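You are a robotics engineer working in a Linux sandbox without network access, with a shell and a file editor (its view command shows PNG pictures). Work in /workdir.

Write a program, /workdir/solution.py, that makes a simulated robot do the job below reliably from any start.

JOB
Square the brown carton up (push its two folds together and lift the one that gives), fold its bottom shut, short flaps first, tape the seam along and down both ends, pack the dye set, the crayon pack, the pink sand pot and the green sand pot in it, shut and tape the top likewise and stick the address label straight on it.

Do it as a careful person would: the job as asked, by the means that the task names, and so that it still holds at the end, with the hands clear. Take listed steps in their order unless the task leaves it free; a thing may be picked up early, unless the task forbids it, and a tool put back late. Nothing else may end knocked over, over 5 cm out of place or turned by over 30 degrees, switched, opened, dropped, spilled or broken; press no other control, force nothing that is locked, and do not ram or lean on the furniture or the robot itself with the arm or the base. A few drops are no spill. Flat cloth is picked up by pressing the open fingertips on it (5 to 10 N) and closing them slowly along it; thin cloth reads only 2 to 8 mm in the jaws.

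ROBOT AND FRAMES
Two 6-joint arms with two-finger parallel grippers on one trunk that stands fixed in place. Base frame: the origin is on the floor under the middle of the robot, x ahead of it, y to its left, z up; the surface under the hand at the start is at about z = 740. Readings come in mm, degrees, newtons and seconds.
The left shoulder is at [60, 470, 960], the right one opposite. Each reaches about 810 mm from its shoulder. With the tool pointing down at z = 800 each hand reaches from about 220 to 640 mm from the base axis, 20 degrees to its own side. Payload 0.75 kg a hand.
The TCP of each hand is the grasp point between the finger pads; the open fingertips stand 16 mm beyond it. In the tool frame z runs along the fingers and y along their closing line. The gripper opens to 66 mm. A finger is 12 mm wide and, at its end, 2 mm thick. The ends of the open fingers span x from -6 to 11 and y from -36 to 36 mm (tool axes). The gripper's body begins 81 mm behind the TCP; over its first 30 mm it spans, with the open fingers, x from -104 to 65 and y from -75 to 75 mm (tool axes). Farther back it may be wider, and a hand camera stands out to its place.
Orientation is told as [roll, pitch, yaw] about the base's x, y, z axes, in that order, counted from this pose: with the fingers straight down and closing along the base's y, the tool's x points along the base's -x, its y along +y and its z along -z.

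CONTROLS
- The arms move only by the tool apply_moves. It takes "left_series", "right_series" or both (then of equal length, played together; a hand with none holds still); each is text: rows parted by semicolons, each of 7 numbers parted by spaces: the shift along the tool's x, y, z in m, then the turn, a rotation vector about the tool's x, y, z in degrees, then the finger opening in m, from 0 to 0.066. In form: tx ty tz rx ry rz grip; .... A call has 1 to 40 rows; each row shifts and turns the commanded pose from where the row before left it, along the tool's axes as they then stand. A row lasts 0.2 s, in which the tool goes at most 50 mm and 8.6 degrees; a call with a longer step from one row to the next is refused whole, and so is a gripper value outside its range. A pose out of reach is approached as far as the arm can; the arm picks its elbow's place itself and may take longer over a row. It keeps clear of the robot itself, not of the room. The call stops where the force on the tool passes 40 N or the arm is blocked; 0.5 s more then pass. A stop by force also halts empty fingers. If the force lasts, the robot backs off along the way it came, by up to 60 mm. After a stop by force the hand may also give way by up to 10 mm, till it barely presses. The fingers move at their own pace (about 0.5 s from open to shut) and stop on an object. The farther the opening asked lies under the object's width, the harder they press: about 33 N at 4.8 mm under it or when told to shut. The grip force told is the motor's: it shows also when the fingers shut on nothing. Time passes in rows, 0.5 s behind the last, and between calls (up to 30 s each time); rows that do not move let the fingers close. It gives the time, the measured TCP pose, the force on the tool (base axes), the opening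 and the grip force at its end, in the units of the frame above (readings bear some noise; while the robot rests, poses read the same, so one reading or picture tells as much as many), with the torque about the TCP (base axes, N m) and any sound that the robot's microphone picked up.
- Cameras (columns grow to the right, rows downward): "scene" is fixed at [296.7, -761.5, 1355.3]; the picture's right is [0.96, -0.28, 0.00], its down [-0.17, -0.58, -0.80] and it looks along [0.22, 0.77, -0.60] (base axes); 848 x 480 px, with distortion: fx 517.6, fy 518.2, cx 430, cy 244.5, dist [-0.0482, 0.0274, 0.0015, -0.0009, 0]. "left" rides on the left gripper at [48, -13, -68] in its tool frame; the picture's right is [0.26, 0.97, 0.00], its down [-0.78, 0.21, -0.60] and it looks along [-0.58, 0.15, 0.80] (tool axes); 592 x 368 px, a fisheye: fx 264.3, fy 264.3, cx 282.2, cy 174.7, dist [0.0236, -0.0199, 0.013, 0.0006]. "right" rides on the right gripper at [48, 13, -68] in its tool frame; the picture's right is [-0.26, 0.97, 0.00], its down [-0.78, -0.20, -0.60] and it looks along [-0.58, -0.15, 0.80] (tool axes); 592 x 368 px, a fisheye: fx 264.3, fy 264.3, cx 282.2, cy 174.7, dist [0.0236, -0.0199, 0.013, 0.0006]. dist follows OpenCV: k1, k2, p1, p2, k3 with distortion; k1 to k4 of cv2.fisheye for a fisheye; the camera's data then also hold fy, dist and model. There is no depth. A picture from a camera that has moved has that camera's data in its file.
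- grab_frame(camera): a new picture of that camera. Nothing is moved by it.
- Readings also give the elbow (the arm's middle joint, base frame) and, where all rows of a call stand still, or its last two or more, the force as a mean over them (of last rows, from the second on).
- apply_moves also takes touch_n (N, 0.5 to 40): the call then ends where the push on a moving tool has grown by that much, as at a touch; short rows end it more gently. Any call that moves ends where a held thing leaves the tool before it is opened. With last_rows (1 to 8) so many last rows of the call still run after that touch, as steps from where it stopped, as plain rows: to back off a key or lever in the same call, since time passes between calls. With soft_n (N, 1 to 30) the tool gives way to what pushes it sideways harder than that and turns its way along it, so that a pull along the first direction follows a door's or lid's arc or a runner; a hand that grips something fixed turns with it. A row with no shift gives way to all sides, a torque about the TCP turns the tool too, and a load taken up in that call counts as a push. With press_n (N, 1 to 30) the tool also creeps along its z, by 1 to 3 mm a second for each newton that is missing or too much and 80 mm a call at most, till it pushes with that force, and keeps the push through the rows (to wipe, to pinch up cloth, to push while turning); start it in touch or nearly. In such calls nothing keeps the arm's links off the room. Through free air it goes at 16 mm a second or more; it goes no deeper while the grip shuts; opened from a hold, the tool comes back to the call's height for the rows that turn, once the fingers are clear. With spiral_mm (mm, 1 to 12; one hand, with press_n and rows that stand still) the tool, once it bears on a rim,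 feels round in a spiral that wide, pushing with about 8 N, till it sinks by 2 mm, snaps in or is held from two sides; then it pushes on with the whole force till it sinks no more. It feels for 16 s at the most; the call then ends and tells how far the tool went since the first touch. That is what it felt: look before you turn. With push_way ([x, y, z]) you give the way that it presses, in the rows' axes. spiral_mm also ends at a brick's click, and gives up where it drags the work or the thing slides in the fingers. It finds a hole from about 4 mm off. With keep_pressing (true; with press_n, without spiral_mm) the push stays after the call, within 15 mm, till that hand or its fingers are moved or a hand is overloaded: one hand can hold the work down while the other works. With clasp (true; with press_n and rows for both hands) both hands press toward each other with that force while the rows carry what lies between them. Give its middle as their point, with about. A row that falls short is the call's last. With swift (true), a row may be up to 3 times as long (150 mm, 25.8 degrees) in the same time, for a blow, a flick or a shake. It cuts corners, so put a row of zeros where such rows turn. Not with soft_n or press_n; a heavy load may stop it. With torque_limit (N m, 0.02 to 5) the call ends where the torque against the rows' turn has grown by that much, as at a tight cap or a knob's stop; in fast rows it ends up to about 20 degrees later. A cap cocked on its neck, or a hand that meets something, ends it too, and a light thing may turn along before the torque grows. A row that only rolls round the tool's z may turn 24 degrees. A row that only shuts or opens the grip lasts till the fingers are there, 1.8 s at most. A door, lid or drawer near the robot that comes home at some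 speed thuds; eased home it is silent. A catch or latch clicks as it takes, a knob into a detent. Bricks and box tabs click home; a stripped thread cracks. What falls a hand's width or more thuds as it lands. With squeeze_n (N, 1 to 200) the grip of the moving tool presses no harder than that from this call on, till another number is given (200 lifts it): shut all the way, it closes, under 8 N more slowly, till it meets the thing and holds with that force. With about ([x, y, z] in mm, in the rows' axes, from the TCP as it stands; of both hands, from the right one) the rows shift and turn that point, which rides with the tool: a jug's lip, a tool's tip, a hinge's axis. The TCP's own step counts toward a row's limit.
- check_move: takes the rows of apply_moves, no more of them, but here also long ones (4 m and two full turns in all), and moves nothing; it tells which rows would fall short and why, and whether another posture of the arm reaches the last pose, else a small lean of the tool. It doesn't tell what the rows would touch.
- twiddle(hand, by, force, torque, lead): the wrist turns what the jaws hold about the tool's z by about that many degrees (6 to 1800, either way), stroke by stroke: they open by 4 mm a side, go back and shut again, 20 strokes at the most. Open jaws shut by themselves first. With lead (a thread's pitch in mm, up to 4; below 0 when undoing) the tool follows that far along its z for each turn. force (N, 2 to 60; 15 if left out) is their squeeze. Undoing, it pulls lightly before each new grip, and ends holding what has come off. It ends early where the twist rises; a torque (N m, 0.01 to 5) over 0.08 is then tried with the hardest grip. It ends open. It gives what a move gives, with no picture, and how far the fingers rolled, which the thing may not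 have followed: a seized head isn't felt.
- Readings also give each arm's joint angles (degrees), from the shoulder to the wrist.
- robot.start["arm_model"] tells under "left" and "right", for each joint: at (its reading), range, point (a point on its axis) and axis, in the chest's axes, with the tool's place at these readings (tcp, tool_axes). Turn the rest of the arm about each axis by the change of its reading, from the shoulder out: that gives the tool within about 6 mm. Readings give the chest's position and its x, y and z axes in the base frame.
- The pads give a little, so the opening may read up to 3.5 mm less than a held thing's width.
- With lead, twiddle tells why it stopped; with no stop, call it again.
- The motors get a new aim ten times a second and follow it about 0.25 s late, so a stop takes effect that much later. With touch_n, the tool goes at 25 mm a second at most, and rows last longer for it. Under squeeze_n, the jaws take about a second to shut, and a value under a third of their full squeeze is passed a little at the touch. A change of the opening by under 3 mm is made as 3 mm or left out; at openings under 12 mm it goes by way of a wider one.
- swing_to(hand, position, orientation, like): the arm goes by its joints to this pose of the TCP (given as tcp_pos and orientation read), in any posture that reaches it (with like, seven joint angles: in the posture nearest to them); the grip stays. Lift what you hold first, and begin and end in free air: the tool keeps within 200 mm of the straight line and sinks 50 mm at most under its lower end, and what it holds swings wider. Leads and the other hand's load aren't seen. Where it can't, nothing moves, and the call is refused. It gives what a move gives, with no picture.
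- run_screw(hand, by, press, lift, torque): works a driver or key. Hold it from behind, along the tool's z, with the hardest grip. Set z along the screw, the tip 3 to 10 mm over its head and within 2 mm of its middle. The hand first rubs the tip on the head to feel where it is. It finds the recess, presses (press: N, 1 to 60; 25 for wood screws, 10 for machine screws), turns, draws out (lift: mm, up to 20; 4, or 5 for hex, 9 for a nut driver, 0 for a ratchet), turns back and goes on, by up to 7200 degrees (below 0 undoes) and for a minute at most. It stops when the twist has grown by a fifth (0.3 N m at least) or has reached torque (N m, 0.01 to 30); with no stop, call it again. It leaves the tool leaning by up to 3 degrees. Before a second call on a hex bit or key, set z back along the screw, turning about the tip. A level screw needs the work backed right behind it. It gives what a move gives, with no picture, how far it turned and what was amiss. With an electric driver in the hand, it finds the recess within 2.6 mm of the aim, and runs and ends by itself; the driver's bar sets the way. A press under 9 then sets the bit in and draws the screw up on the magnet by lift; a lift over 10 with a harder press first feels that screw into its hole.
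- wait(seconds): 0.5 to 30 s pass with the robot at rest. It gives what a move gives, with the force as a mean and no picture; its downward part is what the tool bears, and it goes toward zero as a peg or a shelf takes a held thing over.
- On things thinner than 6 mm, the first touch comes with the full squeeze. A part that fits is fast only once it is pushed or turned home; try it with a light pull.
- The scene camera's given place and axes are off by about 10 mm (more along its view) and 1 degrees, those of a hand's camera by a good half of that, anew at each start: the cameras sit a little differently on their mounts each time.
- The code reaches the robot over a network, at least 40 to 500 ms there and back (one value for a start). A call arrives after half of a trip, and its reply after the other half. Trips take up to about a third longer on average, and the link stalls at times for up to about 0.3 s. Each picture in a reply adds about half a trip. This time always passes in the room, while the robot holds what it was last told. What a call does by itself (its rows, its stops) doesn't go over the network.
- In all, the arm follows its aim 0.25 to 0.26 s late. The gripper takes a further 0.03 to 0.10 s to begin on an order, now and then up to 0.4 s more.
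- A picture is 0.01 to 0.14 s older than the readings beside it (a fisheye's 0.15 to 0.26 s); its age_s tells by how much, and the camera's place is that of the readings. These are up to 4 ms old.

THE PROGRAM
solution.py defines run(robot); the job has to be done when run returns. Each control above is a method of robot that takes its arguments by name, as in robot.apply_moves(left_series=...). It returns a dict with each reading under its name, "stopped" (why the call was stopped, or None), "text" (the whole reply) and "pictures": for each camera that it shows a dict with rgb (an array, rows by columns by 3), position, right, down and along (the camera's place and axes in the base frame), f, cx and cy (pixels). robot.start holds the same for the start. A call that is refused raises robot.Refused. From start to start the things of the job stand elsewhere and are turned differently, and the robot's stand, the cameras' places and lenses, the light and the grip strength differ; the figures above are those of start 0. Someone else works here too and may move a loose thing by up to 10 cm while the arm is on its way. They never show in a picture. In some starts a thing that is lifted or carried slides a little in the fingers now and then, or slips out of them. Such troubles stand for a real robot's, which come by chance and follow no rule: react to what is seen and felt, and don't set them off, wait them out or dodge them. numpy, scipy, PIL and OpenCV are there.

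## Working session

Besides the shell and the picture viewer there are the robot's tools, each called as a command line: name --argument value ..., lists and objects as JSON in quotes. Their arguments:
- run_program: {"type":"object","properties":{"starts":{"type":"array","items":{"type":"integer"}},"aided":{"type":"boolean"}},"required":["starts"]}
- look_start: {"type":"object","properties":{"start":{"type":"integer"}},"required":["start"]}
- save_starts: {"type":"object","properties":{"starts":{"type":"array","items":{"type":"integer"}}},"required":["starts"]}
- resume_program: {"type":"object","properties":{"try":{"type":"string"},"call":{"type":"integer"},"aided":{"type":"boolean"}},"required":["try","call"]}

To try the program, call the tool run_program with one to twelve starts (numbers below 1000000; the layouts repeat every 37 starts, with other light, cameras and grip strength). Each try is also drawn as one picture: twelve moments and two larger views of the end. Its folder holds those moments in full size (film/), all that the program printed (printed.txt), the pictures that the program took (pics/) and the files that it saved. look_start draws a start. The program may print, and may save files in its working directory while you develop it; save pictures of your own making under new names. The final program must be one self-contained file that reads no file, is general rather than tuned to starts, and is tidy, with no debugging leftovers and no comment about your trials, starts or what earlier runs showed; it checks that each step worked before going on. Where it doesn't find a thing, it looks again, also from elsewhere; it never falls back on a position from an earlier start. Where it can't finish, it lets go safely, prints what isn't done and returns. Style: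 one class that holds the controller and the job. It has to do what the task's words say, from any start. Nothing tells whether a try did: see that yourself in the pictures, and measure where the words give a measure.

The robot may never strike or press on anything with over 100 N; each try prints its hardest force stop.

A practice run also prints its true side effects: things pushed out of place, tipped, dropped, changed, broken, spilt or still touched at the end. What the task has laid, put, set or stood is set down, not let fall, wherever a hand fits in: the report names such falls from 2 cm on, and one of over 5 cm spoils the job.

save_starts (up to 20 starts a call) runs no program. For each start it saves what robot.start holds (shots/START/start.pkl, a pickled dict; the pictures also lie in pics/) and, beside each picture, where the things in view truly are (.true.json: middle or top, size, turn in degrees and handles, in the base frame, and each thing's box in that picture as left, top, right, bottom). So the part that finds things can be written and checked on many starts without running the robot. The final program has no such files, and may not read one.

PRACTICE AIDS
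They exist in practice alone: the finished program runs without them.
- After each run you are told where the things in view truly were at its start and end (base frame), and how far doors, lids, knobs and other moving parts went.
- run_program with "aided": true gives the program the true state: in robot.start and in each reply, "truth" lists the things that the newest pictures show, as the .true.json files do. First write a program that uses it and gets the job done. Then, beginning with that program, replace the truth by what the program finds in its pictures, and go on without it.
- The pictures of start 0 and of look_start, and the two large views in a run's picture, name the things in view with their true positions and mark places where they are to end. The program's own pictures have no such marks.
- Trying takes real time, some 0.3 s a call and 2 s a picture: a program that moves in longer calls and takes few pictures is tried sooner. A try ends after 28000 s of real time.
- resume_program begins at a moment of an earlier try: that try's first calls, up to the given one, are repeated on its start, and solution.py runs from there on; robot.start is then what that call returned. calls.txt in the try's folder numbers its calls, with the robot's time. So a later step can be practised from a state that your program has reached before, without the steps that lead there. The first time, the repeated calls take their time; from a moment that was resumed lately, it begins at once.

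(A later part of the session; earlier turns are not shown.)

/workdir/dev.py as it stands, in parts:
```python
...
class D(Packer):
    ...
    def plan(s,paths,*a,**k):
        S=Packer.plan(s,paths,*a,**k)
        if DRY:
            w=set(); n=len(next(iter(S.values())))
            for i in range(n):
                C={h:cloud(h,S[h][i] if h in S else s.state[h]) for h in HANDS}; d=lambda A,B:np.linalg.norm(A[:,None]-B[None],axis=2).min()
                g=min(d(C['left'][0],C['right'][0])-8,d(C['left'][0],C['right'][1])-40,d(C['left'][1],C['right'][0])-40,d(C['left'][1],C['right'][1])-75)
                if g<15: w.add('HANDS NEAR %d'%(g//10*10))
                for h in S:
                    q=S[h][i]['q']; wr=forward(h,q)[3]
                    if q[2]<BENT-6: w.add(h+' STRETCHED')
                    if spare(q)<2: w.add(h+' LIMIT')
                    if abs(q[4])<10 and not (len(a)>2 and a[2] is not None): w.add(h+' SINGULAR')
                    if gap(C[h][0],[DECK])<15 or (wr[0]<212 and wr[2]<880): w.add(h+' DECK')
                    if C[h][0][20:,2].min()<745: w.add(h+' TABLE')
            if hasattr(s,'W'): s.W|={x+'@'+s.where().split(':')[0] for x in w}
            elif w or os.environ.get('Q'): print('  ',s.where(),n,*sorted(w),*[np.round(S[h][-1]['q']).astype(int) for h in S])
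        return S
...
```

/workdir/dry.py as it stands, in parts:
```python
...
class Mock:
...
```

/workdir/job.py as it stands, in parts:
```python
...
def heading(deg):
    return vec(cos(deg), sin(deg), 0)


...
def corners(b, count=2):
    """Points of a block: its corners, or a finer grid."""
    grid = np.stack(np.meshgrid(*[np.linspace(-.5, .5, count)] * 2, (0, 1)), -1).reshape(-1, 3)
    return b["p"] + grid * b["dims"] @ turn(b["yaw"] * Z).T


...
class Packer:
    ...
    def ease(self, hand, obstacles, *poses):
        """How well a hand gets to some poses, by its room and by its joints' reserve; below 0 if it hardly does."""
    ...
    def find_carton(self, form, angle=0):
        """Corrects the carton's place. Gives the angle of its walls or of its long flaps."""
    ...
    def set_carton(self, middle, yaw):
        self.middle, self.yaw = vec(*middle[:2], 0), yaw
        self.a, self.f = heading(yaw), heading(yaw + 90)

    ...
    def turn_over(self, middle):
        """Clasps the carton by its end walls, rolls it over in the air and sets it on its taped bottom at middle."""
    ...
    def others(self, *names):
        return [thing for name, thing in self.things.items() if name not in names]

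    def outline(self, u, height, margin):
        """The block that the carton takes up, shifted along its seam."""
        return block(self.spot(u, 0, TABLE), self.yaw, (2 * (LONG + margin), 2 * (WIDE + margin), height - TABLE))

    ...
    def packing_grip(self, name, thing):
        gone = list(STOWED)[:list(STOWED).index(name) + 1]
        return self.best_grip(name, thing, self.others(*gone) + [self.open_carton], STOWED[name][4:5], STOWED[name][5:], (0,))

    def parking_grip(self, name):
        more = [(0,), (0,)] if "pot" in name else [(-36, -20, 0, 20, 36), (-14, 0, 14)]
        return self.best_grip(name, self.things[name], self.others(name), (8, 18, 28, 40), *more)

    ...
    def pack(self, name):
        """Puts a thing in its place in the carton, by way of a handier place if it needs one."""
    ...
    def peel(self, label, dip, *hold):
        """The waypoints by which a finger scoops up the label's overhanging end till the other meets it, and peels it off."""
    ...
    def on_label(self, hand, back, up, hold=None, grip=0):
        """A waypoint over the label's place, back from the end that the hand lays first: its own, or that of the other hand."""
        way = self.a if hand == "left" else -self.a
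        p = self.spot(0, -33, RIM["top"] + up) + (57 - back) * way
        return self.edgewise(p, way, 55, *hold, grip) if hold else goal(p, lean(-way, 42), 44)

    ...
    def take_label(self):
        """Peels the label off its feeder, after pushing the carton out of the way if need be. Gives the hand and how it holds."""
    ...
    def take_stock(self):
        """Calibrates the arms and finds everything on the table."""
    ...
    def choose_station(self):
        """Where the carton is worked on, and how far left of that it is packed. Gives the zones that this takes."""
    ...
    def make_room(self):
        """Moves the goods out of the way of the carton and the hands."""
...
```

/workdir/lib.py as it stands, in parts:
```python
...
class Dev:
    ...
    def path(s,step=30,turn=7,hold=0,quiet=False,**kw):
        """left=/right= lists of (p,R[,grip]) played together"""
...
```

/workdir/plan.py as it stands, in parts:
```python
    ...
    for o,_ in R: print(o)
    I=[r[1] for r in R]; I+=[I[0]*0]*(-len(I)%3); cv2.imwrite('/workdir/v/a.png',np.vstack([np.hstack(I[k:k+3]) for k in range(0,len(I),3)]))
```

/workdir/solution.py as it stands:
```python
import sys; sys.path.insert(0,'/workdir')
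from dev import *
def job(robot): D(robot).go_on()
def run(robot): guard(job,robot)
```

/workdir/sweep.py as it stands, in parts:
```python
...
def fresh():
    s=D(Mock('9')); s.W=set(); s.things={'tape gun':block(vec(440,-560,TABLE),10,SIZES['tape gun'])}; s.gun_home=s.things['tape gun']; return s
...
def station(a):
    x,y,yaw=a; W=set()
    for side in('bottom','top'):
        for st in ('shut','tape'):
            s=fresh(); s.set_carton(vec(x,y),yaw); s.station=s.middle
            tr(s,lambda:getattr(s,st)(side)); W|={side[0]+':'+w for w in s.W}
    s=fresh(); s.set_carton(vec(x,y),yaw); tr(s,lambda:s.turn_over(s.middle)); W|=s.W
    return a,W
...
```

```bash
cd /workdir && export OMP_NUM_THREADS=1 && cat dry.py | head -50; time JIT=1 python3 plan.py 9 $(seq 0 36) 2>&1 | sed 's/left/l/g; s/right/r/g; s/SINGULAR/SG/g; s/STATION/S/; s/PLACE/P/' | cut -c1-330
```

```text
"""kinematic dry run of solution.py: python3 dry.py [start|state]"""
import sys,pickle,json,runpy,os
os.environ['DRY']='1'; sys.path.insert(0,'/workdir'); os.system('bash /workdir/build.sh')
from job import *
from lib import rpy,ori
class Mock:
    class Refused(Exception): pass
    def __init__(s,arg):
        s.arg=arg
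        s.shot=pickle.load(open('/workdir/shots/9/start.pkl','rb'))
        if arg.isdigit():
            s.shot=pickle.load(open(f'/workdir/shots/{arg}/start.pkl','rb')); s.start=dict(s.shot); T=[]
            for c in ('scene','left','right'): T+=json.load(open(f'/workdir/shots/{arg}/pics/000_{c}.true.json'))['things']
            s.start['truth']=T
        else:
            import dev; d=dev.load_state((arg.split('/')[0],int(arg.split('/')[1])) if '/' in arg else arg); s.start=d.get('r') or d['reply']; s.start['truth']=list(d['T'].values())
        s.r=dict(s.start); s.r['stopped']=None; s.r.pop('truth'); s.r.pop('heard',None)
        s.P={h:(vec(*s.r[h+'_tcp_pos']),ori(s.r[h+'_orientation'])) for h in HANDS}
        if not arg.isdigit(): s.P=dict(d.get('cmd') or d['aim'])
        s.Q={h:np.delete(vec(*s.r[h+'_joint angles']),2) for h in HANDS}
    def apply_moves(s,**kw):
        s.r=dict(s.r); n=0
        for h in HANDS:
            if h+'_series' in kw:
                p,R=s.P[h]; rows=kw[h+'_series'].split(';'); n=len(rows)
                for row in rows:
                    v=vec(*map(float,row.split())); p=p+R@v[:3]*1000; R=R@turn(v[3:6]); q=Packer.follow(None,h,p+TIP*R[:,2],R,s.Q[h])
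                    if q is None: print('DRY: aim out of reach',h,p,file=sys.stderr)
                    else: s.Q[h]=q
                s.P[h]=(p,R); s.r[h+'_tcp_pos']=list(p); s.r[h+'_orientation']=list(rpy(R)); s.r[h+'_joint angles']=list(np.insert(s.Q[h],2,0))
        s.r['time_s']+=n*.2+.8; s.r['stopped']=None
        return s.r
    def swing_to(s,hand,position,orientation,like):
        s.P[hand]=(vec(*position),ori(orientation)); return s.apply_moves(**{hand+'_series':'0 0 0 0 0 0 0'})
    def wait(s,seconds): s.r['time_s']+=seconds; return s.r
    def grab_frame(s,camera): return {'pictures':{camera:s.shot['pictures'][camera]}}
if __name__!='__main__': raise_=None
else:
  os.makedirs('/tmp/dry',exist_ok=True); os.chdir('/tmp/dry')
  m=Mock(sys.argv[1] if len(sys.argv)>1 else '9'); t0=m.r['time_s']
  try: runpy.run_path("/workdir/solution.py")["run"](m)
  except RuntimeError as e:
      import traceback; print("FAIL",e,[f"{x.name}:{x.lineno}" for x in traceback.extract_tb(e.__traceback__)][1:5])
  print('dry ok, time',m.r['time_s']-t0,file=sys.stderr)
  0 P [ 445.9 -213.8 -104. ] -> [ 440. -140.  -90.] S [380. -10.   0.] 30 parks 3 14s l SG@stick_label
1 P [ 405.5 -226.7  -95. ] -> [ 440. -140.  -90.] S [380. -10.   0.] 30 parks 3 15s 
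2 P [ 429.3 -267.5 -110. ] -> [ 420. -180.  -83.] S [370. -50.   0.] 60 parks 5 17s l LIMIT@turn_over; l SG@turn_over; r SG@stand_up
3 P [ 473.3 -316.   -67. ] -> [ 420. -180.  -90.] S [380. -10.   0.] 30 parks 4 16s l LIMIT@turn_over
4 P [ 492.1 -206.1   13. ] -> [ 380. -180.  -83.] S [350. -50.   0.] 50 parks 3 14s FAIL@checkd gets; l DECK@spin_carton; l LIMIT@turn_over; r DECK@dab; r DECK@spin_carton; r DECK@stand_up; r DECK@tape_half; r LIMIT@put_gun; r SG@drag
5 P [ 450.7 -219.  -113. ] -> [ 440. -100.  -90.] S [380. -10.   0.] 30 parks 3 15s l LIMIT@turn_over; l SG@turn_over
6 P [ 491.  -212.9  -80. ] -> [ 440. -140.  -90.] S [380. -10.   0.] 30 parks 3 14s l SG@stick_label
7 P [409.1 -30.7 -54. ] -> [380. -40. -83.] S [380. -10.   0.] 30 parks 2 14s l LIMIT@turn_over; l SG@turn_over; r DECK@stand_up; r SG@put_gun; r SG@take_gun
8 P [ 410. -200.  -90.] -> [ 420. -140.  -83.] S [380. -10.   0.] 30 parks 4 16s 
9 P [ 433.1 -138.9  -93. ] -> [420. -80. -90.] S [380. -10.   0.] 30 parks 2 13s l LIMIT@turn_over
10 P [ 347.3 -293.   -89. ] -> [ 380. -180.  -83.] S [350. -50.   0.] 50 parks 4 17s l DECK@spin_carton; l DECK@turn_over; l LIMIT@turn_over; l SG@turn_over; r DECK@spin_carton; r DECK@stand_up; r LIMIT@put_gun; r SG@drag; r SG@stick_label
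11 P [ 374.8 -255.9  -57. ] -> [ 380. -200.  -90.] S [350. -50.   0.] 50 parks 3 10s FAIL@checkd gets; FAIL@checkis no ; l LIMIT@turn_over; l SG@turn_over; r DECK@stand_up; r LIMIT@put_gun; r SG@drag
12 P [ 392.9 -265.4  -83.8] -> [ 420. -180.  -83.] S [380. -40.   0.] 60 parks 3 10s FAIL@checkd gets; FAIL@checkis no ; l SG@turn_over; r LIMIT@stand_up; r SG@stand_up
13 P [ 339.7 -160.   -91. ] -> [ 400. -120.  -83.] S [350. -10.   0.] 10 parks 3 16s l DECK@spin_carton; l SG@turn_over; r DECK@spin_carton; r DECK@stand_up; r SG@drag; r SG@set_down
14 P [ 485.3 -262.6  -79. ] -> [ 440. -180.  -90.] S [380. -10.   0.] 30 parks 4 16s l LIMIT@turn_over
15 P [ 460. -100.  -90.] -> [440. -40. -90.] S [380. -10.   0.] 30 parks 3 16s l SG@turn_over; r SG@put_gun; r SG@take_gun
16 P [ 384.8 -190.8  -94. ] -> [ 400. -140.  -90.] S [370. -20.   0.] 30 parks 2 15s r DECK@dab; r DECK@stand_up; r DECK@tape_half
17 P [ 381.4 -213.3  -82. ] -> [ 440. -180.  -90.] S [380. -10.   0.] 30 parks 3 13s FAIL@checkis no ; l LIMIT@turn_over
18 P [ 368.9 -333.4  -97. ] -> [ 420. -180.  -83.] S [380. -50.   0.] 70 parks 4 17s l SG@turn_over; r SG@stand_up
19 P [ 446.9 -280.2 -107. ] -> [ 440. -180.  -90.] S [380. -10.   0.] 30 parks 3 13s FAIL@checkis no ; l LIMIT@turn_over
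20 P [ 476.3 -177.5  -95.6] -> [ 440. -140.  -90.] S [380. -10.   0.] 30 parks 2 13s FAIL@checkd gets; l LIMIT@drag; l LIMIT@turn_over
21 P [ 524.5 -283.7  -85. ] -> [ 440. -180.  -90.] S [380. -10.   0.] 30 parks 4 16s l SG@turn_over
22 P [ 431.3 -227.   -67. ] -> [ 420. -140.  -90.] S [380. -10.   0.] 30 parks 3 16s 
23 P [ 410. -200.  -90.] -> [ 420. -140.  -83.] S [380. -10.   0.] 30 parks 4 17s l SG@turn_over
24 P [ 357.9 -311.4  -97. ] -> [ 400. -180.  -83.] S [350. -50.   0.] 50 parks 3 15s l DECK@spin_carton; l LIMIT@turn_over; l SG@turn_over; r DECK@spin_carton; r DECK@stand_up; r LIMIT@put_gun; r SG@drag
25 P [ 458.9 -285.2  -56. ] -> [ 400. -200.  -83.] S [350. -50.   0.] 50 parks 4 16s l DECK@spin_carton; l LIMIT@turn_over; l SG@turn_over; r DECK@spin_carton; r SG@stand_up
26 P [ 494.  -334.8  -63. ] -> [ 440. -180.  -90.] S [410. -10.   0.] 50 parks 3 14s FAIL@checkd gets; l SG@turn_over
27 P [ 438.6 -259.   -88. ] -> [ 440. -140.  -90.] S [380. -10.   0.] 30 parks 3 15s 
28 P [ 389.5 -212.7  -85. ] -> [ 420. -180.  -90.] S [380. -10.   0.] 30 parks 4 16s l LIMIT@turn_over
29 P [ 410. -150.  -90.] -> [ 410. -150.  -90.] S [380. -10.   0.] 30 parks 4 16s l SG@turn_over; r DECK@stand_up
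30 P [ 473.7 -307.5  -84.4] -> [ 420. -180.  -90.] S [380. -10.   0.] 30 parks 4 14s 
31 P [ 510. -200.  -90.] -> [ 440. -160.  -90.] S [410. -10.   0.] 50 parks 3 14s l SG@turn_over
32 P [ 396.5 -172.7  -95. ] -> [ 440. -140.  -90.] S [380. -10.   0.] 30 parks 4 17s l SG@turn_over
33 P [ 542.  -293.4  -55. ] -> [ 420. -180.  -83.] S [370. -10.   0.] 20 parks 4 15s r SG@stand_up
34 P [ 398.6 -230.4  -78. ] -> [ 440. -140.  -90.] S [380. -10.   0.] 30 parks 2 8s FAIL@checkd gets; FAIL@checkis no ; l LIMIT@turn_over
35 P [ 390.7 -207.1  -74. ] -> [ 400. -140.  -83.] S [380. -10.   0.] 30 parks 3 14s l LIMIT@stick_label; l LIMIT@turn_over; r DECK@stand_up
36 P [ 410. -200.  -90.] -> [ 420. -140.  -83.] S [380. -10.   0.] 30 parks 3 12s FAIL@checkd gets; FAIL@checkis no ; l LIMIT@turn_over; l SG@turn_over
real	4m44.764s
user	8m54.204s
sys	0m0.170s
```

```bash
cd /workdir && export OMP_NUM_THREADS=1 && cat > why.py <<'E'
"""why.py starts...: planning only (make_room, pack, label), with troubles"""
import sys,os; sys.path.insert(0,'/workdir')
from sweep import *
import copy
def one(i):
    s=D(Mock(str(i))); s.W=set(); o=io.StringIO(); s.take_stock(); T0=copy.deepcopy({**s.things,'f':s.flat}); t=time.time(); E=[]
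    s.move=lambda *a,**k:None; s.fly=lambda *a,**k:None; s.settle=lambda *a,**k:None; s.find_carton=lambda *a:0
    s.transfer=lambda *a:True; s.hover=lambda h,n,*a:s.things[n]; s.shove=lambda d:s.set_carton(s.middle+d*s.a,s.yaw)
    def chk(g,t):
        if not g and ('room' in t or 'no hand' in t): raise RuntimeError(t)
    s.check=chk
    with contextlib.redirect_stdout(o):
        try:
            s.make_room(); T1=copy.deepcopy(s.things)
            s.set_carton(s.station-s.aside*heading(SEAM),SEAM); s.things['carton']=s.open_carton=s.outline(0,RIM['open'],5)
            for n in STOWED: print('PACK',n,'%.0f'%s.packing_grip(n,s.things[n])[0]); s.pack(n)
            del s.things['carton']
        except RuntimeError as x: T1=copy.deepcopy(s.things); print('FAIL',x)
        for n in GOODS: s.things.pop(n,0)
        s.things.pop('carton',0)
        s.set_carton(s.station,SEAM)
        try: h=s.take_label(); print('LABEL',h,s.middle[:2]-s.station[:2],getattr(s,'le',None))
        except RuntimeError as x: print('FAIL',x)
    im=np.full((280,460,3),255,np.uint8); px=lambda P:np.int32(np.c_[(560-P[:,1])/2.4,(800-P[:,0])/2.4])
    def dr(b,c,t=1): cv2.polylines(im,[cv2.convexHull(px(corners(b)))],True,c,t)
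    for b in getattr(s,'zones',[]): dr(b,(200,200,200))
    for b in T0.values(): dr(b,(255,0,0))
    for b in T1.values(): dr(b,(0,0,255))
    dr(s.place,(0,160,0)); cv2.polylines(im,[px(vec((800,s.edges[1]),s.edges,(s.edges[0],-780)))],False,0); cv2.putText(im,str(i),(5,15),0,.5,0)
    L=[l for l in o.getvalue().split('\n') if l.startswith(tuple(os.environ.get('K','FAIL TROUBLE').split()))]
    return f'{i} {time.time()-t:.0f}s parks {o.getvalue().count("PARKED")} '+' | '.join(l.split(" ['")[0] for l in L),im
if __name__=='__main__':
    R=Pool(2).map(one,[int(a) for a in sys.argv[1:]],1)
    for o,_ in R: print(o)
    I=[r[1] for r in R]; I+=[I[0]*0]*(-len(I)%3); cv2.imwrite('/workdir/v/a.png',np.vstack([np.hstack(I[k:k+3]) for k in range(0,len(I),3)]))
E
K="FAIL TROUBLE PARK PACK" python3 why.py 4 11 12 17 19 20 26 34 36
```

```text
4 4s parks 3 PARKED crayon pack [338.  11.] [525. 343.] | PARKED green sand pot [368. 147.] [345. 303.] | PARKED pink sand pot [448. 107.] [405. 223.] | PACK crayon pack 12 | PACK dye set 16 | PACK pink sand pot 17 | PACK green sand pot 17 | FAIL no hand gets at the label
11 5s parks 3 PARKED dye set [315. 146.] [515. 338.] | PARKED pink sand pot [311. 269.] [355. 318.] | PARKED green sand pot [278.  30.] [615. 258.] | TROUBLE 0 there is no room for the crayon pack | FAIL there is no room to work
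12 5s parks 3 PARKED dye set [240.  12.] [495. 268.] | PARKED green sand pot [307. 101.] [295. 308.] | PARKED pink sand pot [388.  21.] [395. 308.] | TROUBLE 0 there is no room for the crayon pack | FAIL there is no room to work
17 7s parks 3 PARKED dye set [325.  73.] [390. 338.] | PARKED crayon pack [455.  64.] [650. 338.] | PARKED pink sand pot [365. 223.] [270. 218.] | TROUBLE 0 there is no room for the green sand pot | FAIL there is no room to work
19 8s parks 3 PARKED dye set [305. -39.] [510. 288.] | PARKED crayon pack [480.   2.] [650. 288.] | PARKED green sand pot [466. 193.] [390. 308.] | TROUBLE 0 there is no room for the pink sand pot | FAIL there is no room to work
20 4s parks 2 PARKED dye set [302.  92.] [530. 388.] | PARKED green sand pot [435.  80.] [370. 348.] | PACK crayon pack 17 | PACK dye set 12 | PACK pink sand pot 17 | PACK green sand pot 17 | FAIL no hand gets at the label
26 4s parks 3 PARKED dye set [360. -22.] [490. 288.] | PARKED crayon pack [501.  34.] [630. 288.] | PARKED green sand pot [604.  60.] [630. 208.] | PACK crayon pack 3 | PACK dye set 15 | PACK pink sand pot 15 | PACK green sand pot 12 | FAIL no hand gets at the label
34 4s parks 2 PARKED dye set [457. 221.] [520. 348.] | PARKED green sand pot [417. 100.] [440. 268.] | TROUBLE 0 there is no room for the crayon pack | FAIL there is no room to work
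36 6s parks 3 PARKED dye set [272. 110.] [530. 388.] | PARKED crayon pack [443.  75.] [510. 288.] | PARKED pink sand pot [310. 287.] [370. 348.] | TROUBLE 0 there is no room for the green sand pot | FAIL there is no room to work
```

View /workdir/v/a.png

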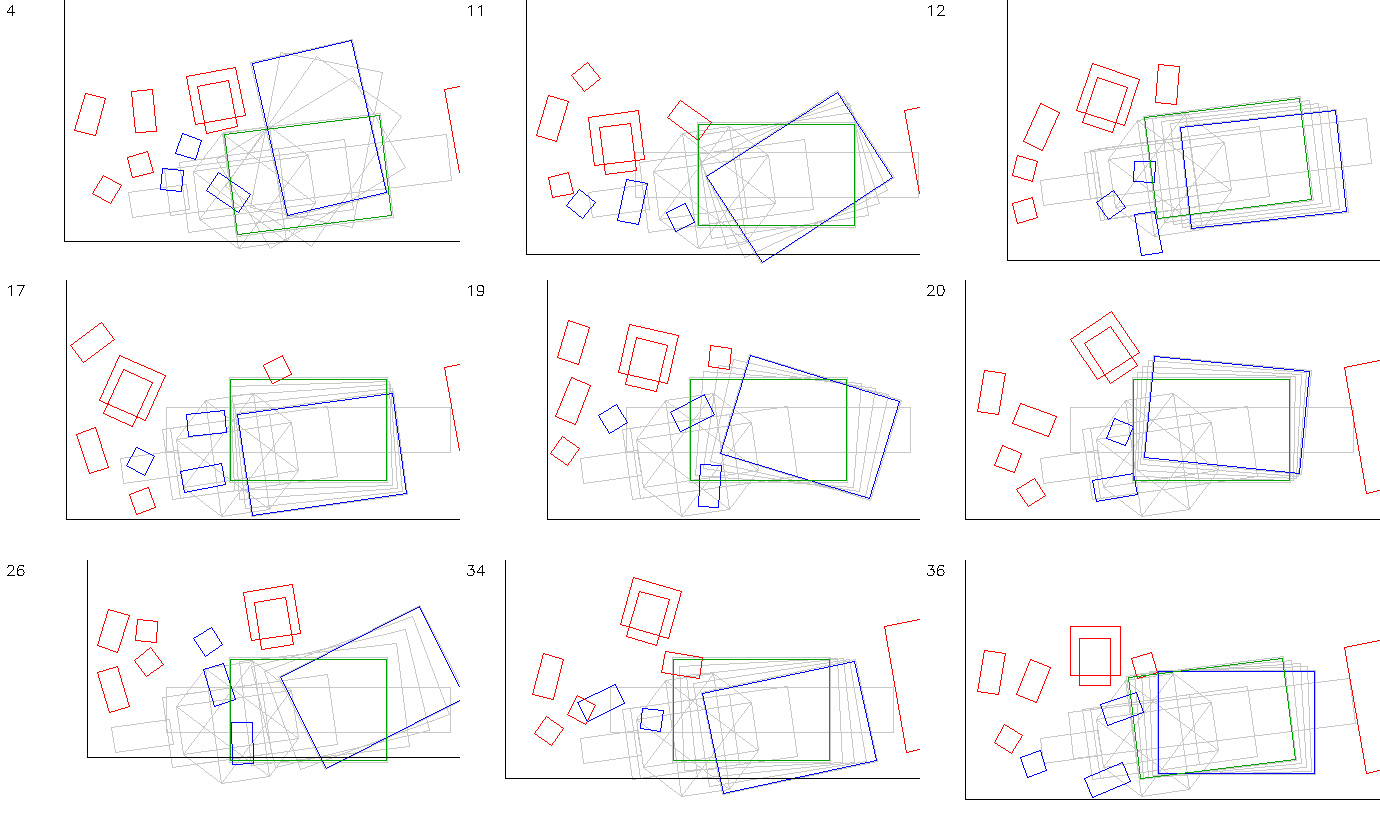

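```bash
cd /workdir && export OMP_NUM_THREADS=1 && cat > t.py <<'E'
import sys,os; sys.path.insert(0,'/workdir')
from sweep import *
for i,n in ((11,'crayon pack'),(12,'crayon pack'),(17,'green sand pot'),(19,'pink sand pot'),(34,'crayon pack'),(36,'green sand pot')):
    s=D(Mock(str(i))); s.take_stock(); print(i,n,s.things[n]['p'],s.parking_grip(n))
for i in range(37):
    s=D(Mock(str(i))); s.take_stock(); l=s.things['label']; print(i,l['p'][:2],'%.0f'%l['yaw'],end=' ; ')
E
python3 t.py
```

```text
11 crayon pack [511.   9. 740.] (np.float64(9.583614052040337), 'right', (180, 28, 0, 0))
12 crayon pack [598. -34. 740.] (np.float64(0.7191209024778544), 'right', (180, 40, -20, 14))
17 green sand pot [ 585. -106.  740.] (np.float64(10.67836421647897), 'right', (280, 28, 0, 0))
19 pink sand pot [614. -64. 740.] (np.float64(9.016622642969645), 'right', (140, 40, 0, 0))
34 crayon pack [548.  27. 740.] (np.float64(4.615640850599679), 'right', (180, 40, -36, 0))
36 green sand pot [546.  22. 740.] (np.float64(8.45291458574215), 'right', (100, 40, 0, 0))
0 [578. 244.] -103 ; 1 [601. 114.] -89 ; 2 [555.  90.] -90 ; 3 [600.  49.] -67 ; 4 [544.  37.] -79 ; 5 [634. 144.] -117 ; 6 [642. 158.] -104 ; 7 [563. 171.] -92 ; 8 [555. 140.] -90 ; 9 [611. 151.] -103 ; 10 [535.  58.] -63 ; 11 [442. 181.] -83 ; 12 [548. 116.] -108 ; 13 [439. 242.] -106 ; 14 [633.  94.] -105 ; 15 [605. 240.] -90 ; 16 [568. 104.] -105 ; 17 [517. 253.] -114 ; 18 [544. 111.] -77 ; 19 [597. 113.] -103 ; 20 [621. 102.] -56 ; 21 [634. 127.] -88 ; 22 [561. 207.] -104 ; 23 [555. 140.] -90 ; 24 [522.  92.] -77 ; 25 [541.  58.] -101 ; 26 [648. -97.] -81 ; 27 [609. 137.] -113 ; 28 [596.  58.] -98 ; 29 [555. 190.] -90 ; 30 [616.  40.] -91 ; 31 [655. 140.] -90 ; 32 [619.  85.] -79 ; 33 [599. -11.] -61 ; 34 [660. 109.] -106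 ; 35 [531. 205.] -63 ; 36 [555. 140.] -90 ; 
```

```bash
cd /workdir && export OMP_NUM_THREADS=1 && cat > t.py <<'E'
import sys,os; sys.path.insert(0,'/workdir')
from sweep import *
for i in (4,20,26,33,10,31,34):
    s=D(Mock(str(i))); s.take_stock(); 
    with contextlib.redirect_stdout(io.StringIO()): s.choose_station()
    for n in GOODS: s.things.pop(n)
    F=[]
    for d in (0,60,120):
      s.set_carton(s.station+d*s.a,SEAM)
      for hand,dip,*hold in product(HANDS,(55,48,40,32),(1,-1),(-45,-30,-15,0,15,30,45)):
        path, carton = s.peel(s.things["label"], dip, *hold), s.outline(0, RIM["top"] + 3, 8)
        e=(s.ease(hand, s.others("label") + [carton], *path[:3], path[-1]),s.ease(hand, s.others("label"), *path[:3], path[-1]),s.ease(hand, s.others(), *[s.on_label(hand, *at, hold) for at in ((38, 110), (84, 15), (170, 80))]),s.ease(OTHER[hand], [], *[s.on_label(hand, *at) for at in ((19, 0), (104, 60))]))
        F.append((min(e[0],e[2],e[3]),d,hand,dip,hold,np.round(e)))
    print(i,s.station,s.things['label']['p'][:2],s.things['label']['yaw'])
    for f in sorted(F,key=lambda f:-f[0])[:2]: print('   all',f[1:])
    for f in sorted(F,key=lambda f:-f[5][0])[:3]: print('   peel',f[1:])
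    for f in sorted(F,key=lambda f:-f[5][1])[:2]: print('   free',f[1:])
E
python3 t.py
```

```text
4 [350. -50.   0.] [544.  37.] -79.0
   all (60, 'left', 55, [1, -15], array([-70., -70.,  14.,  17.]))
   all (60, 'left', 32, [-1, 15], array([-71.,   3.,  14.,  17.]))
   peel (120, 'left', 40, [1, 0], array([  7.,   7., -99.,  17.]))
   peel (120, 'left', 40, [1, -15], array([  6.,   6., -99.,  17.]))
   peel (120, 'left', 48, [1, -15], array([  4.,   4., -99.,  17.]))
   free (0, 'left', 40, [1, 0], array([-134.,    7.,   15.,   17.]))
   free (0, 'right', 40, [-1, 0], array([-134.,    7.,  -99.,   13.]))
20 [380. -10.   0.] [621. 102.] -56.0
   all (0, 'left', 55, [1, -15], array([-72., -72.,  13.,  17.]))
   all (60, 'left', 55, [1, -15], array([-72., -72.,  15.,  17.]))
   peel (120, 'left', 40, [-1, 30], array([  4.,   4., -99.,  17.]))
   peel (120, 'left', 40, [-1, 45], array([  4.,   4., -99.,  17.]))
   peel (120, 'left', 40, [1, -30], array([  3.,   3., -99.,  17.]))
   free (0, 'left', 40, [1, -15], array([-82.,   4.,  13.,  17.]))
   free (0, 'left', 40, [-1, 30], array([-82.,   4.,  16.,  17.]))
26 [410. -10.   0.] [648. -97.] -81.0
   all (0, 'right', 55, [1, 15], array([-52., -52.,  17.,  14.]))
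   all (0, 'right', 48, [1, 0], array([-70.,   5.,  17.,  14.]))
   peel (0, 'right', 40, [1, 45], array([  4.,   4., -99.,  14.]))
   peel (0, 'right', 48, [1, 30], array([  1.,   1., -99.,  14.]))
   peel (0, 'right', 40, [1, 30], array([-11., -11., -99.,  14.]))
   free (0, 'right', 40, [-1, 0], array([-86.,   8., -99.,  14.]))
   free (60, 'right', 40, [-1, 0], array([-115.,    8.,  -99.,   15.]))
33 [370. -10.   0.] [599. -11.] -61.0
   all (0, 'right', 40, [1, 30], array([-49.,   5.,  16.,  14.]))
   all (0, 'right', 32, [1, 30], array([-49.,   3.,  16.,  14.]))
   peel (0, 'right', 40, [1, 45], array([  3.,   3., -99.,  14.]))
   peel (0, 'right', 40, [1, 30], array([-49.,   5.,  16.,  14.]))
   peel (0, 'right', 32, [1, 30], array([-49.,   3.,  16.,  14.]))
   free (0, 'right', 40, [-1, 15], array([-113.,    6.,  -99.,   14.]))
   free (60, 'right', 40, [-1, 15], array([-113.,    6.,  -99.,   14.]))
10 [350. -50.   0.] [535.  58.] -63.0
   all (0, 'right', 55, [1, 45], array([-80., -73.,  15.,  13.]))
   all (60, 'right', 55, [1, 45], array([-80., -73.,  15.,  14.]))
   peel (120, 'left', 40, [-1, 30], array([  6.,   6., -99.,  17.]))
   peel (120, 'left', 40, [1, -30], array([  5.,   5., -99.,  17.]))
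   peel (120, 'left', 40, [1, -15], array([  5.,   5., -99.,  17.]))
   free (0, 'right', 40, [-1, 0], array([-135.,    7.,  -99.,   13.]))
   free (60, 'right', 40, [-1, 0], array([-116.,    7.,   -2.,   14.]))
31 [410. -10.   0.] [655. 140.] -90.0
   all (60, 'left', 40, [1, 0], array([ 8.,  8., 16., 17.]))
   all (60, 'left', 32, [1, 0], array([ 5.,  6., 16., 17.]))
   peel (60, 'left', 40, [1, 0], array([ 8.,  8., 16., 17.]))
   peel (120, 'left', 40, [1, 0], array([  8.,   8., -99.,  17.]))
   peel (120, 'left', 32, [1, 0], array([  6.,   6., -99.,  17.]))
   free (0, 'left', 40, [1, 0], array([-66.,   8.,  15.,  17.]))
   free (60, 'left', 40, [1, 0], array([ 8.,  8., 16., 17.]))
34 [380. -10.   0.] [660. 109.] -106.0
   all (60, 'left', 40, [1, 15], array([ 6.,  6., 13., 17.]))
   all (120, 'left', 40, [1, 15], array([ 6.,  6., 14., 17.]))
   peel (0, 'left', 40, [1, 0], array([ 6.,  6., 15., 17.]))
   peel (60, 'left', 40, [1, 0], array([ 6.,  6., 16., 17.]))
   peel (60, 'left', 40, [1, 15], array([ 6.,  6., 13., 17.]))
   free (0, 'left', 40, [1, 0], array([ 6.,  6., 15., 17.]))
   free (0, 'left', 40, [1, 15], array([ 5.,  6., -2., 17.]))
```

```bash
cd /workdir && export OMP_NUM_THREADS=1 && cat > t.py <<'E'
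import sys,os; sys.path.insert(0,'/workdir')
from sweep import *
os.environ['Q']='1'
for x,y,yaw,aside in ((380,-10,-82,30),(380,-10,-74,30),(380,-10,-90,30),(350,-50,-82,50),(410,-10,-82,50)):
    s=fresh(); s.set_carton(vec(x,y),yaw); s.find_carton('bottom'); del s.W; print(x,y,yaw)
    s.turn_over(s.middle-aside*heading(SEAM))
E
python3 t.py; grep -n "turn_over" -A0 runs/082_start{0,6}/log.txt | cut -c1-220
```

```text
380 -10 -82
   turn_over:1101 1 [ 30  -5 110  38  63 -23] [ 26  -7 112  38  65 -26]
   turn_over:1101 22 [ 28  10 128  88  41  55] [ 19  21 110  68  60  59]
   turn_over:1102 5 [ 28  33 129 121  68  16] [ 19  39 110  93  74  31]
   turn_over:1103 1 [ 28  33 129 121  68  16] [ 19  39 110  93  74  31]
   turn_over:1103 1 [ 28  33 129 121  68  16] [ 19  39 110  93  74  31]
   turn_over:1103 1 [ 28  33 129 121  68  16] [ 19  39 110  93  74  31]
   turn_over:1104 5 [ 30  33 127 122  67  17] [ 20  40 110  95  73  31]
   turn_over:1105 8 [ 29  27 129 125  76  20] [ 20  35 111 100  83  34]
   turn_over:1107 36 [  29   27  129  125   76 -160] [  20   35  111  100   83 -146]
   turn_over:1109 13 left LIMIT [  25   41  128  121   74 -171] [  24   47  106  100   74 -153]
   turn_over:1110 9 left LIMIT [  23   39  130  118   70 -170] [  23   45  107   96   70 -152]
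   turn_over:1111 6 [  23    0  129   70   44 -109] [  23   16  106   60   59 -109]
380 -10 -74
   turn_over:1101 1 [ 30  -5 110  38  63 -23] [ 26  -7 112  38  65 -26]
   turn_over:1101 23 [ 35   5 135 103  32  50] [18 27 98 61 69 61]
   turn_over:1102 6 [ 34  31 136 137  68   9] [18 44 98 84 79 38]
   turn_over:1103 1 [ 34  31 136 137  68   9] [18 44 98 84 79 38]
   turn_over:1103 1 [ 34  31 136 137  68   9] [18 44 98 84 79 38]
   turn_over:1103 1 [ 34  31 136 137  68   9] [18 44 98 84 79 38]
   turn_over:1104 5 [ 36  31 134 139  67  10] [20 44 98 85 78 38]
   turn_over:1105 8 [ 35  25 136 140  75  13] [19 40 99 92 88 41]
   turn_over:1107 36 [  35   25  136  140   75 -167] [  19   40   99   92   88 -139]
   turn_over:1109 87 left SINGULAR [ 31  40 136 -44 -77   3] [  23   51   94   90   78 -145]
   turn_over:1110 9 [ 29  37 138 -46 -72   3] [  22   50   95   86   75 -143]
   turn_over:1111 8 [  29   -6  137 -104  -34   74] [  22   24   94   55   68 -109]
380 -10 -90
   turn_over:1101 1 [ 30  -5 110  38  63 -23] [ 26  -7 112  38  65 -26]
   turn_over:1101 21 [ 24  15 119  77  50  58] [ 21  14 121  76  52  57]
   turn_over:1102 4 [ 24  36 119 107  69  24] [ 21  35 121 104  71  23]
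   turn_over:1103 1 [ 24  36 119 107  69  24] [ 21  35 121 104  71  23]
   turn_over:1103 1 [ 24  36 119 107  69  24] [ 21  35 121 104  71  23]
   turn_over:1103 1 [ 24  36 119 107  69  24] [ 21  35 121 104  71  23]
   turn_over:1104 5 [ 26  36 118 108  68  25] [ 23  36 120 106  70  24]
   turn_over:1105 8 [ 25  31 120 112  78  27] [ 22  30 122 109  80  27]
   turn_over:1107 36 [  25   31  120  112   78 -153] [  22   30  122  109   80 -153]
   turn_over:1109 13 [  21   43  120  107   74 -163] [  27   44  116  112   71 -161]
   turn_over:1110 9 [  19   41  121  104   70 -162] [  25   42  118  109   67 -160]
   turn_over:1111 5 [  19    7  120   64   54 -111] [  26    9  117   65   50 -108]
350 -50 -82
   turn_over:1101 1 [ 38  -5 110  37  58 -15] [ 22 -15 120  39  68 -30]
   turn_over:1101 22 [ 38   9 129  95  35  54] [ 15  15 120  67  62  53]
   turn_over:1102 5 [ 37  33 130 131  66  14] [ 14  36 120  90  77  25]
   turn_over:1103 1 [ 37  33 130 131  66  14] [ 14  36 120  90  77  25]
   turn_over:1103 1 [ 37  33 130 131  66  14] [ 14  36 120  90  77  25]
   turn_over:1103 1 [ 37  33 130 131  66  14] [ 14  36 120  90  77  25]
   turn_over:1104 5 [ 39  33 127 132  64  15] [ 16  36 120  92  76  25]
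   turn_over:1105 8 [ 38  27 129 134  73  17] [ 15  31 121  96  87  29]
   turn_over:1107 36 [  38   27  129  134   73 -163] [  15   31  121   96   87 -151]
   turn_over:1109 91 left LIMIT left SINGULAR [ 32  40 132 -52 -75   6] [  24   44  115  101   75 -159]
   turn_over:1110 9 [ 30  38 135 -54 -70   6] [  22   42  116   97   71 -158]
   turn_over:1111 7 [  30   -3  134 -107  -39   72] [  22   10  115   61   58 -112]
410 -10 -82
   turn_over:1101 1 [ 27   0 104  38  65 -25] [ 24  -2 106  38  67 -27]
   turn_over:1101 22 [ 26  13 122  84  43  58] [ 18  25 103  66  62  61]
   turn_over:1102 4 [ 25  35 123 117  67  20] [ 17  42 103  91  75  35]
   turn_over:1103 1 [ 25  35 123 117  67  20] [ 17  42 103  91  75  35]
   turn_over:1103 1 [ 25  35 123 117  67  20] [ 17  42 103  91  75  35]
   turn_over:1103 1 [ 25  35 123 117  67  20] [ 17  42 103  91  75  35]
   turn_over:1104 5 [ 27  35 121 118  65  21] [ 19  42 103  92  74  36]
   turn_over:1105 8 [ 27  30 123 121  75  23] [ 18  38 104  98  84  38]
   turn_over:1107 36 [  27   30  123  121   75 -157] [  18   38  104   98   84 -142]
   turn_over:1109 15 [  20   42  125  115   74 -167] [  25   50   97   99   72 -147]
   turn_over:1110 9 [  18   39  126  111   69 -166] [  24   48   99   95   69 -146]
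   turn_over:1111 6 [  18    3  126   67   49 -110] [  24   22   98   58   60 -105]
runs/082_start0/log.txt:242:[266|591] turn_over:1038 l 329,178,1015 e 0,1,1 g66 F6 r 331,-201,1016 e 2,2,2 g66 F3  
runs/082_start0/log.txt:243:[267|597] turn_over:1038 l 348,145,899 e -0,0,-1 g66 F2 r 408,-167,900 e -2,-0,-0 g66 F3  
runs/082_start0/log.txt:244:[268|598] turn_over:1039 l 355,115,853 e 1,-0,3 g66 F5 r 403,-136,852 e -1,1,2 g66 F5  
runs/082_start0/log.txt:245:[269|599] turn_over:1040 l 354,114,850 e -0,-1,0 g66 F5  
runs/082_start0/log.txt:246:[270|601] turn_over:1041 l 358,105,847 e 2,3,-3 g66 F16 r 405,-127,850 e 4,-3,0 g66 F13   | 376,-14,864 y103 t90 bbf90 fbf90 lbf93 lw88 rbf95
runs/082_start0/log.txt:247:[271|604] turn_over:1042 l 355,102,922 e -2,-0,-3 g66 F7 r 400,-124,923 e -2,0,-2 g66 F9   | 374,-14,914 y103 t90 bbf90 fbf90 lbf93 lw88 rbf95
runs/082_start0/log.txt:248:[272|612] turn_over:1044 l 356,104,922 e -0,1,-3 g66 F9 r 399,-123,922 e -3,2,-3 g66 F8   | 380,-12,932 y98 t91 bbf90 fbf90 lbf92 lw88 rbf94
runs/082_start0/log.txt:249:[273|616] turn_over:1046 l 353,133,815 e 0,0,-1 g66 F12 r 399,-93,818 e 1,1,2 g66 F10   | 383,4,860 y98 t90 bbf90 fbf90 lbf91 lw88 rbf92
runs/082_start0/log.txt:250:[274|618] turn_over:1047 l 346,156,804 e -2,1,-2 g66 F6 r 403,-116,805 e 0,1,-2 g66 F7  
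runs/082_start0/log.txt:251:[275|620] turn_over:1048 l 341,189,930 e -1,-1,0 g66 F3 r 411,-149,930 e 2,1,0 g66 F4   | 386,20,790 y98 t90 bbf90 fbf90 lbf91 lw88 rbf92
--
runs/082_start6/log.txt:259:[283|684] turn_over:1038 l 328,176,1013 e 2,-1,-1 g66 F5 r 326,-203,1018 e 0,1,4 g66 F3  
runs/082_start6/log.txt:260:[284|689] turn_over:1038 l 352,148,900 e 2,1,-0 g66 F4 r 401,-167,902 e -2,-1,2 g66 F3  
runs/082_start6/log.txt:261:[285|691] turn_over:1039 l 359,116,850 e 3,-1,0 g66 F4 r 398,-137,850 e -0,-0,0 g66 F5  
runs/082_start6/log.txt:262:[286|692] turn_over:1040 l 355,116,849 e -1,-1,-1 g66 F6  
runs/082_start6/log.txt:263:[287|694] turn_over:1041 l 361,106,849 e 3,2,-1 g66 F14 r 398,-126,850 e 2,-2,-0 g66 F13   | 376,-12,864 y102 t90 bbf90 fbf90 lbf94 lw87 rbf95
runs/082_start6/log.txt:264:[288|697] turn_over:1042 l 355,103,923 e -2,-1,-2 g66 F7 r 393,-122,926 e -3,2,1 g66 F6   | 374,-10,914 y102 t90 bbf90 fbf90 lbf94 lw87 rbf95
runs/082_start6/log.txt:265:[289|706] turn_over:1044 l 357,104,922 e -1,0,-3 g66 F6 r 391,-122,924 e -5,2,-1 g66 F6   | 372,-10,935 y96 t90 bbf90 fbf90 lbf94 lw87 rbf95
runs/082_start6/log.txt:266:[290|709] turn_over:1046 l 360,132,825 e 3,-1,9 g66 F10 r 400,-93,828 e 5,1,12 g66 F9   | 388,20,820 y99 t1 bbf90 fbf90 lbf94 lw87 rbf95
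runs/082_start6/log.txt:267:[291|712] turn_over:1047 l 351,157,804 e -2,1,-3 g66 F7 r 397,-117,806 e -2,-0,-0 g66 F7   | 388,22,818 y99 t0 bbf90 fbf90 lbf94 lw87 rbf95
runs/082_start6/log.txt:268:[292|714] turn_over:1048 l 347,191,929 e -0,-0,-1 g66 F5 r 407,-153,931 e 3,-1,1 g66 F3  
```

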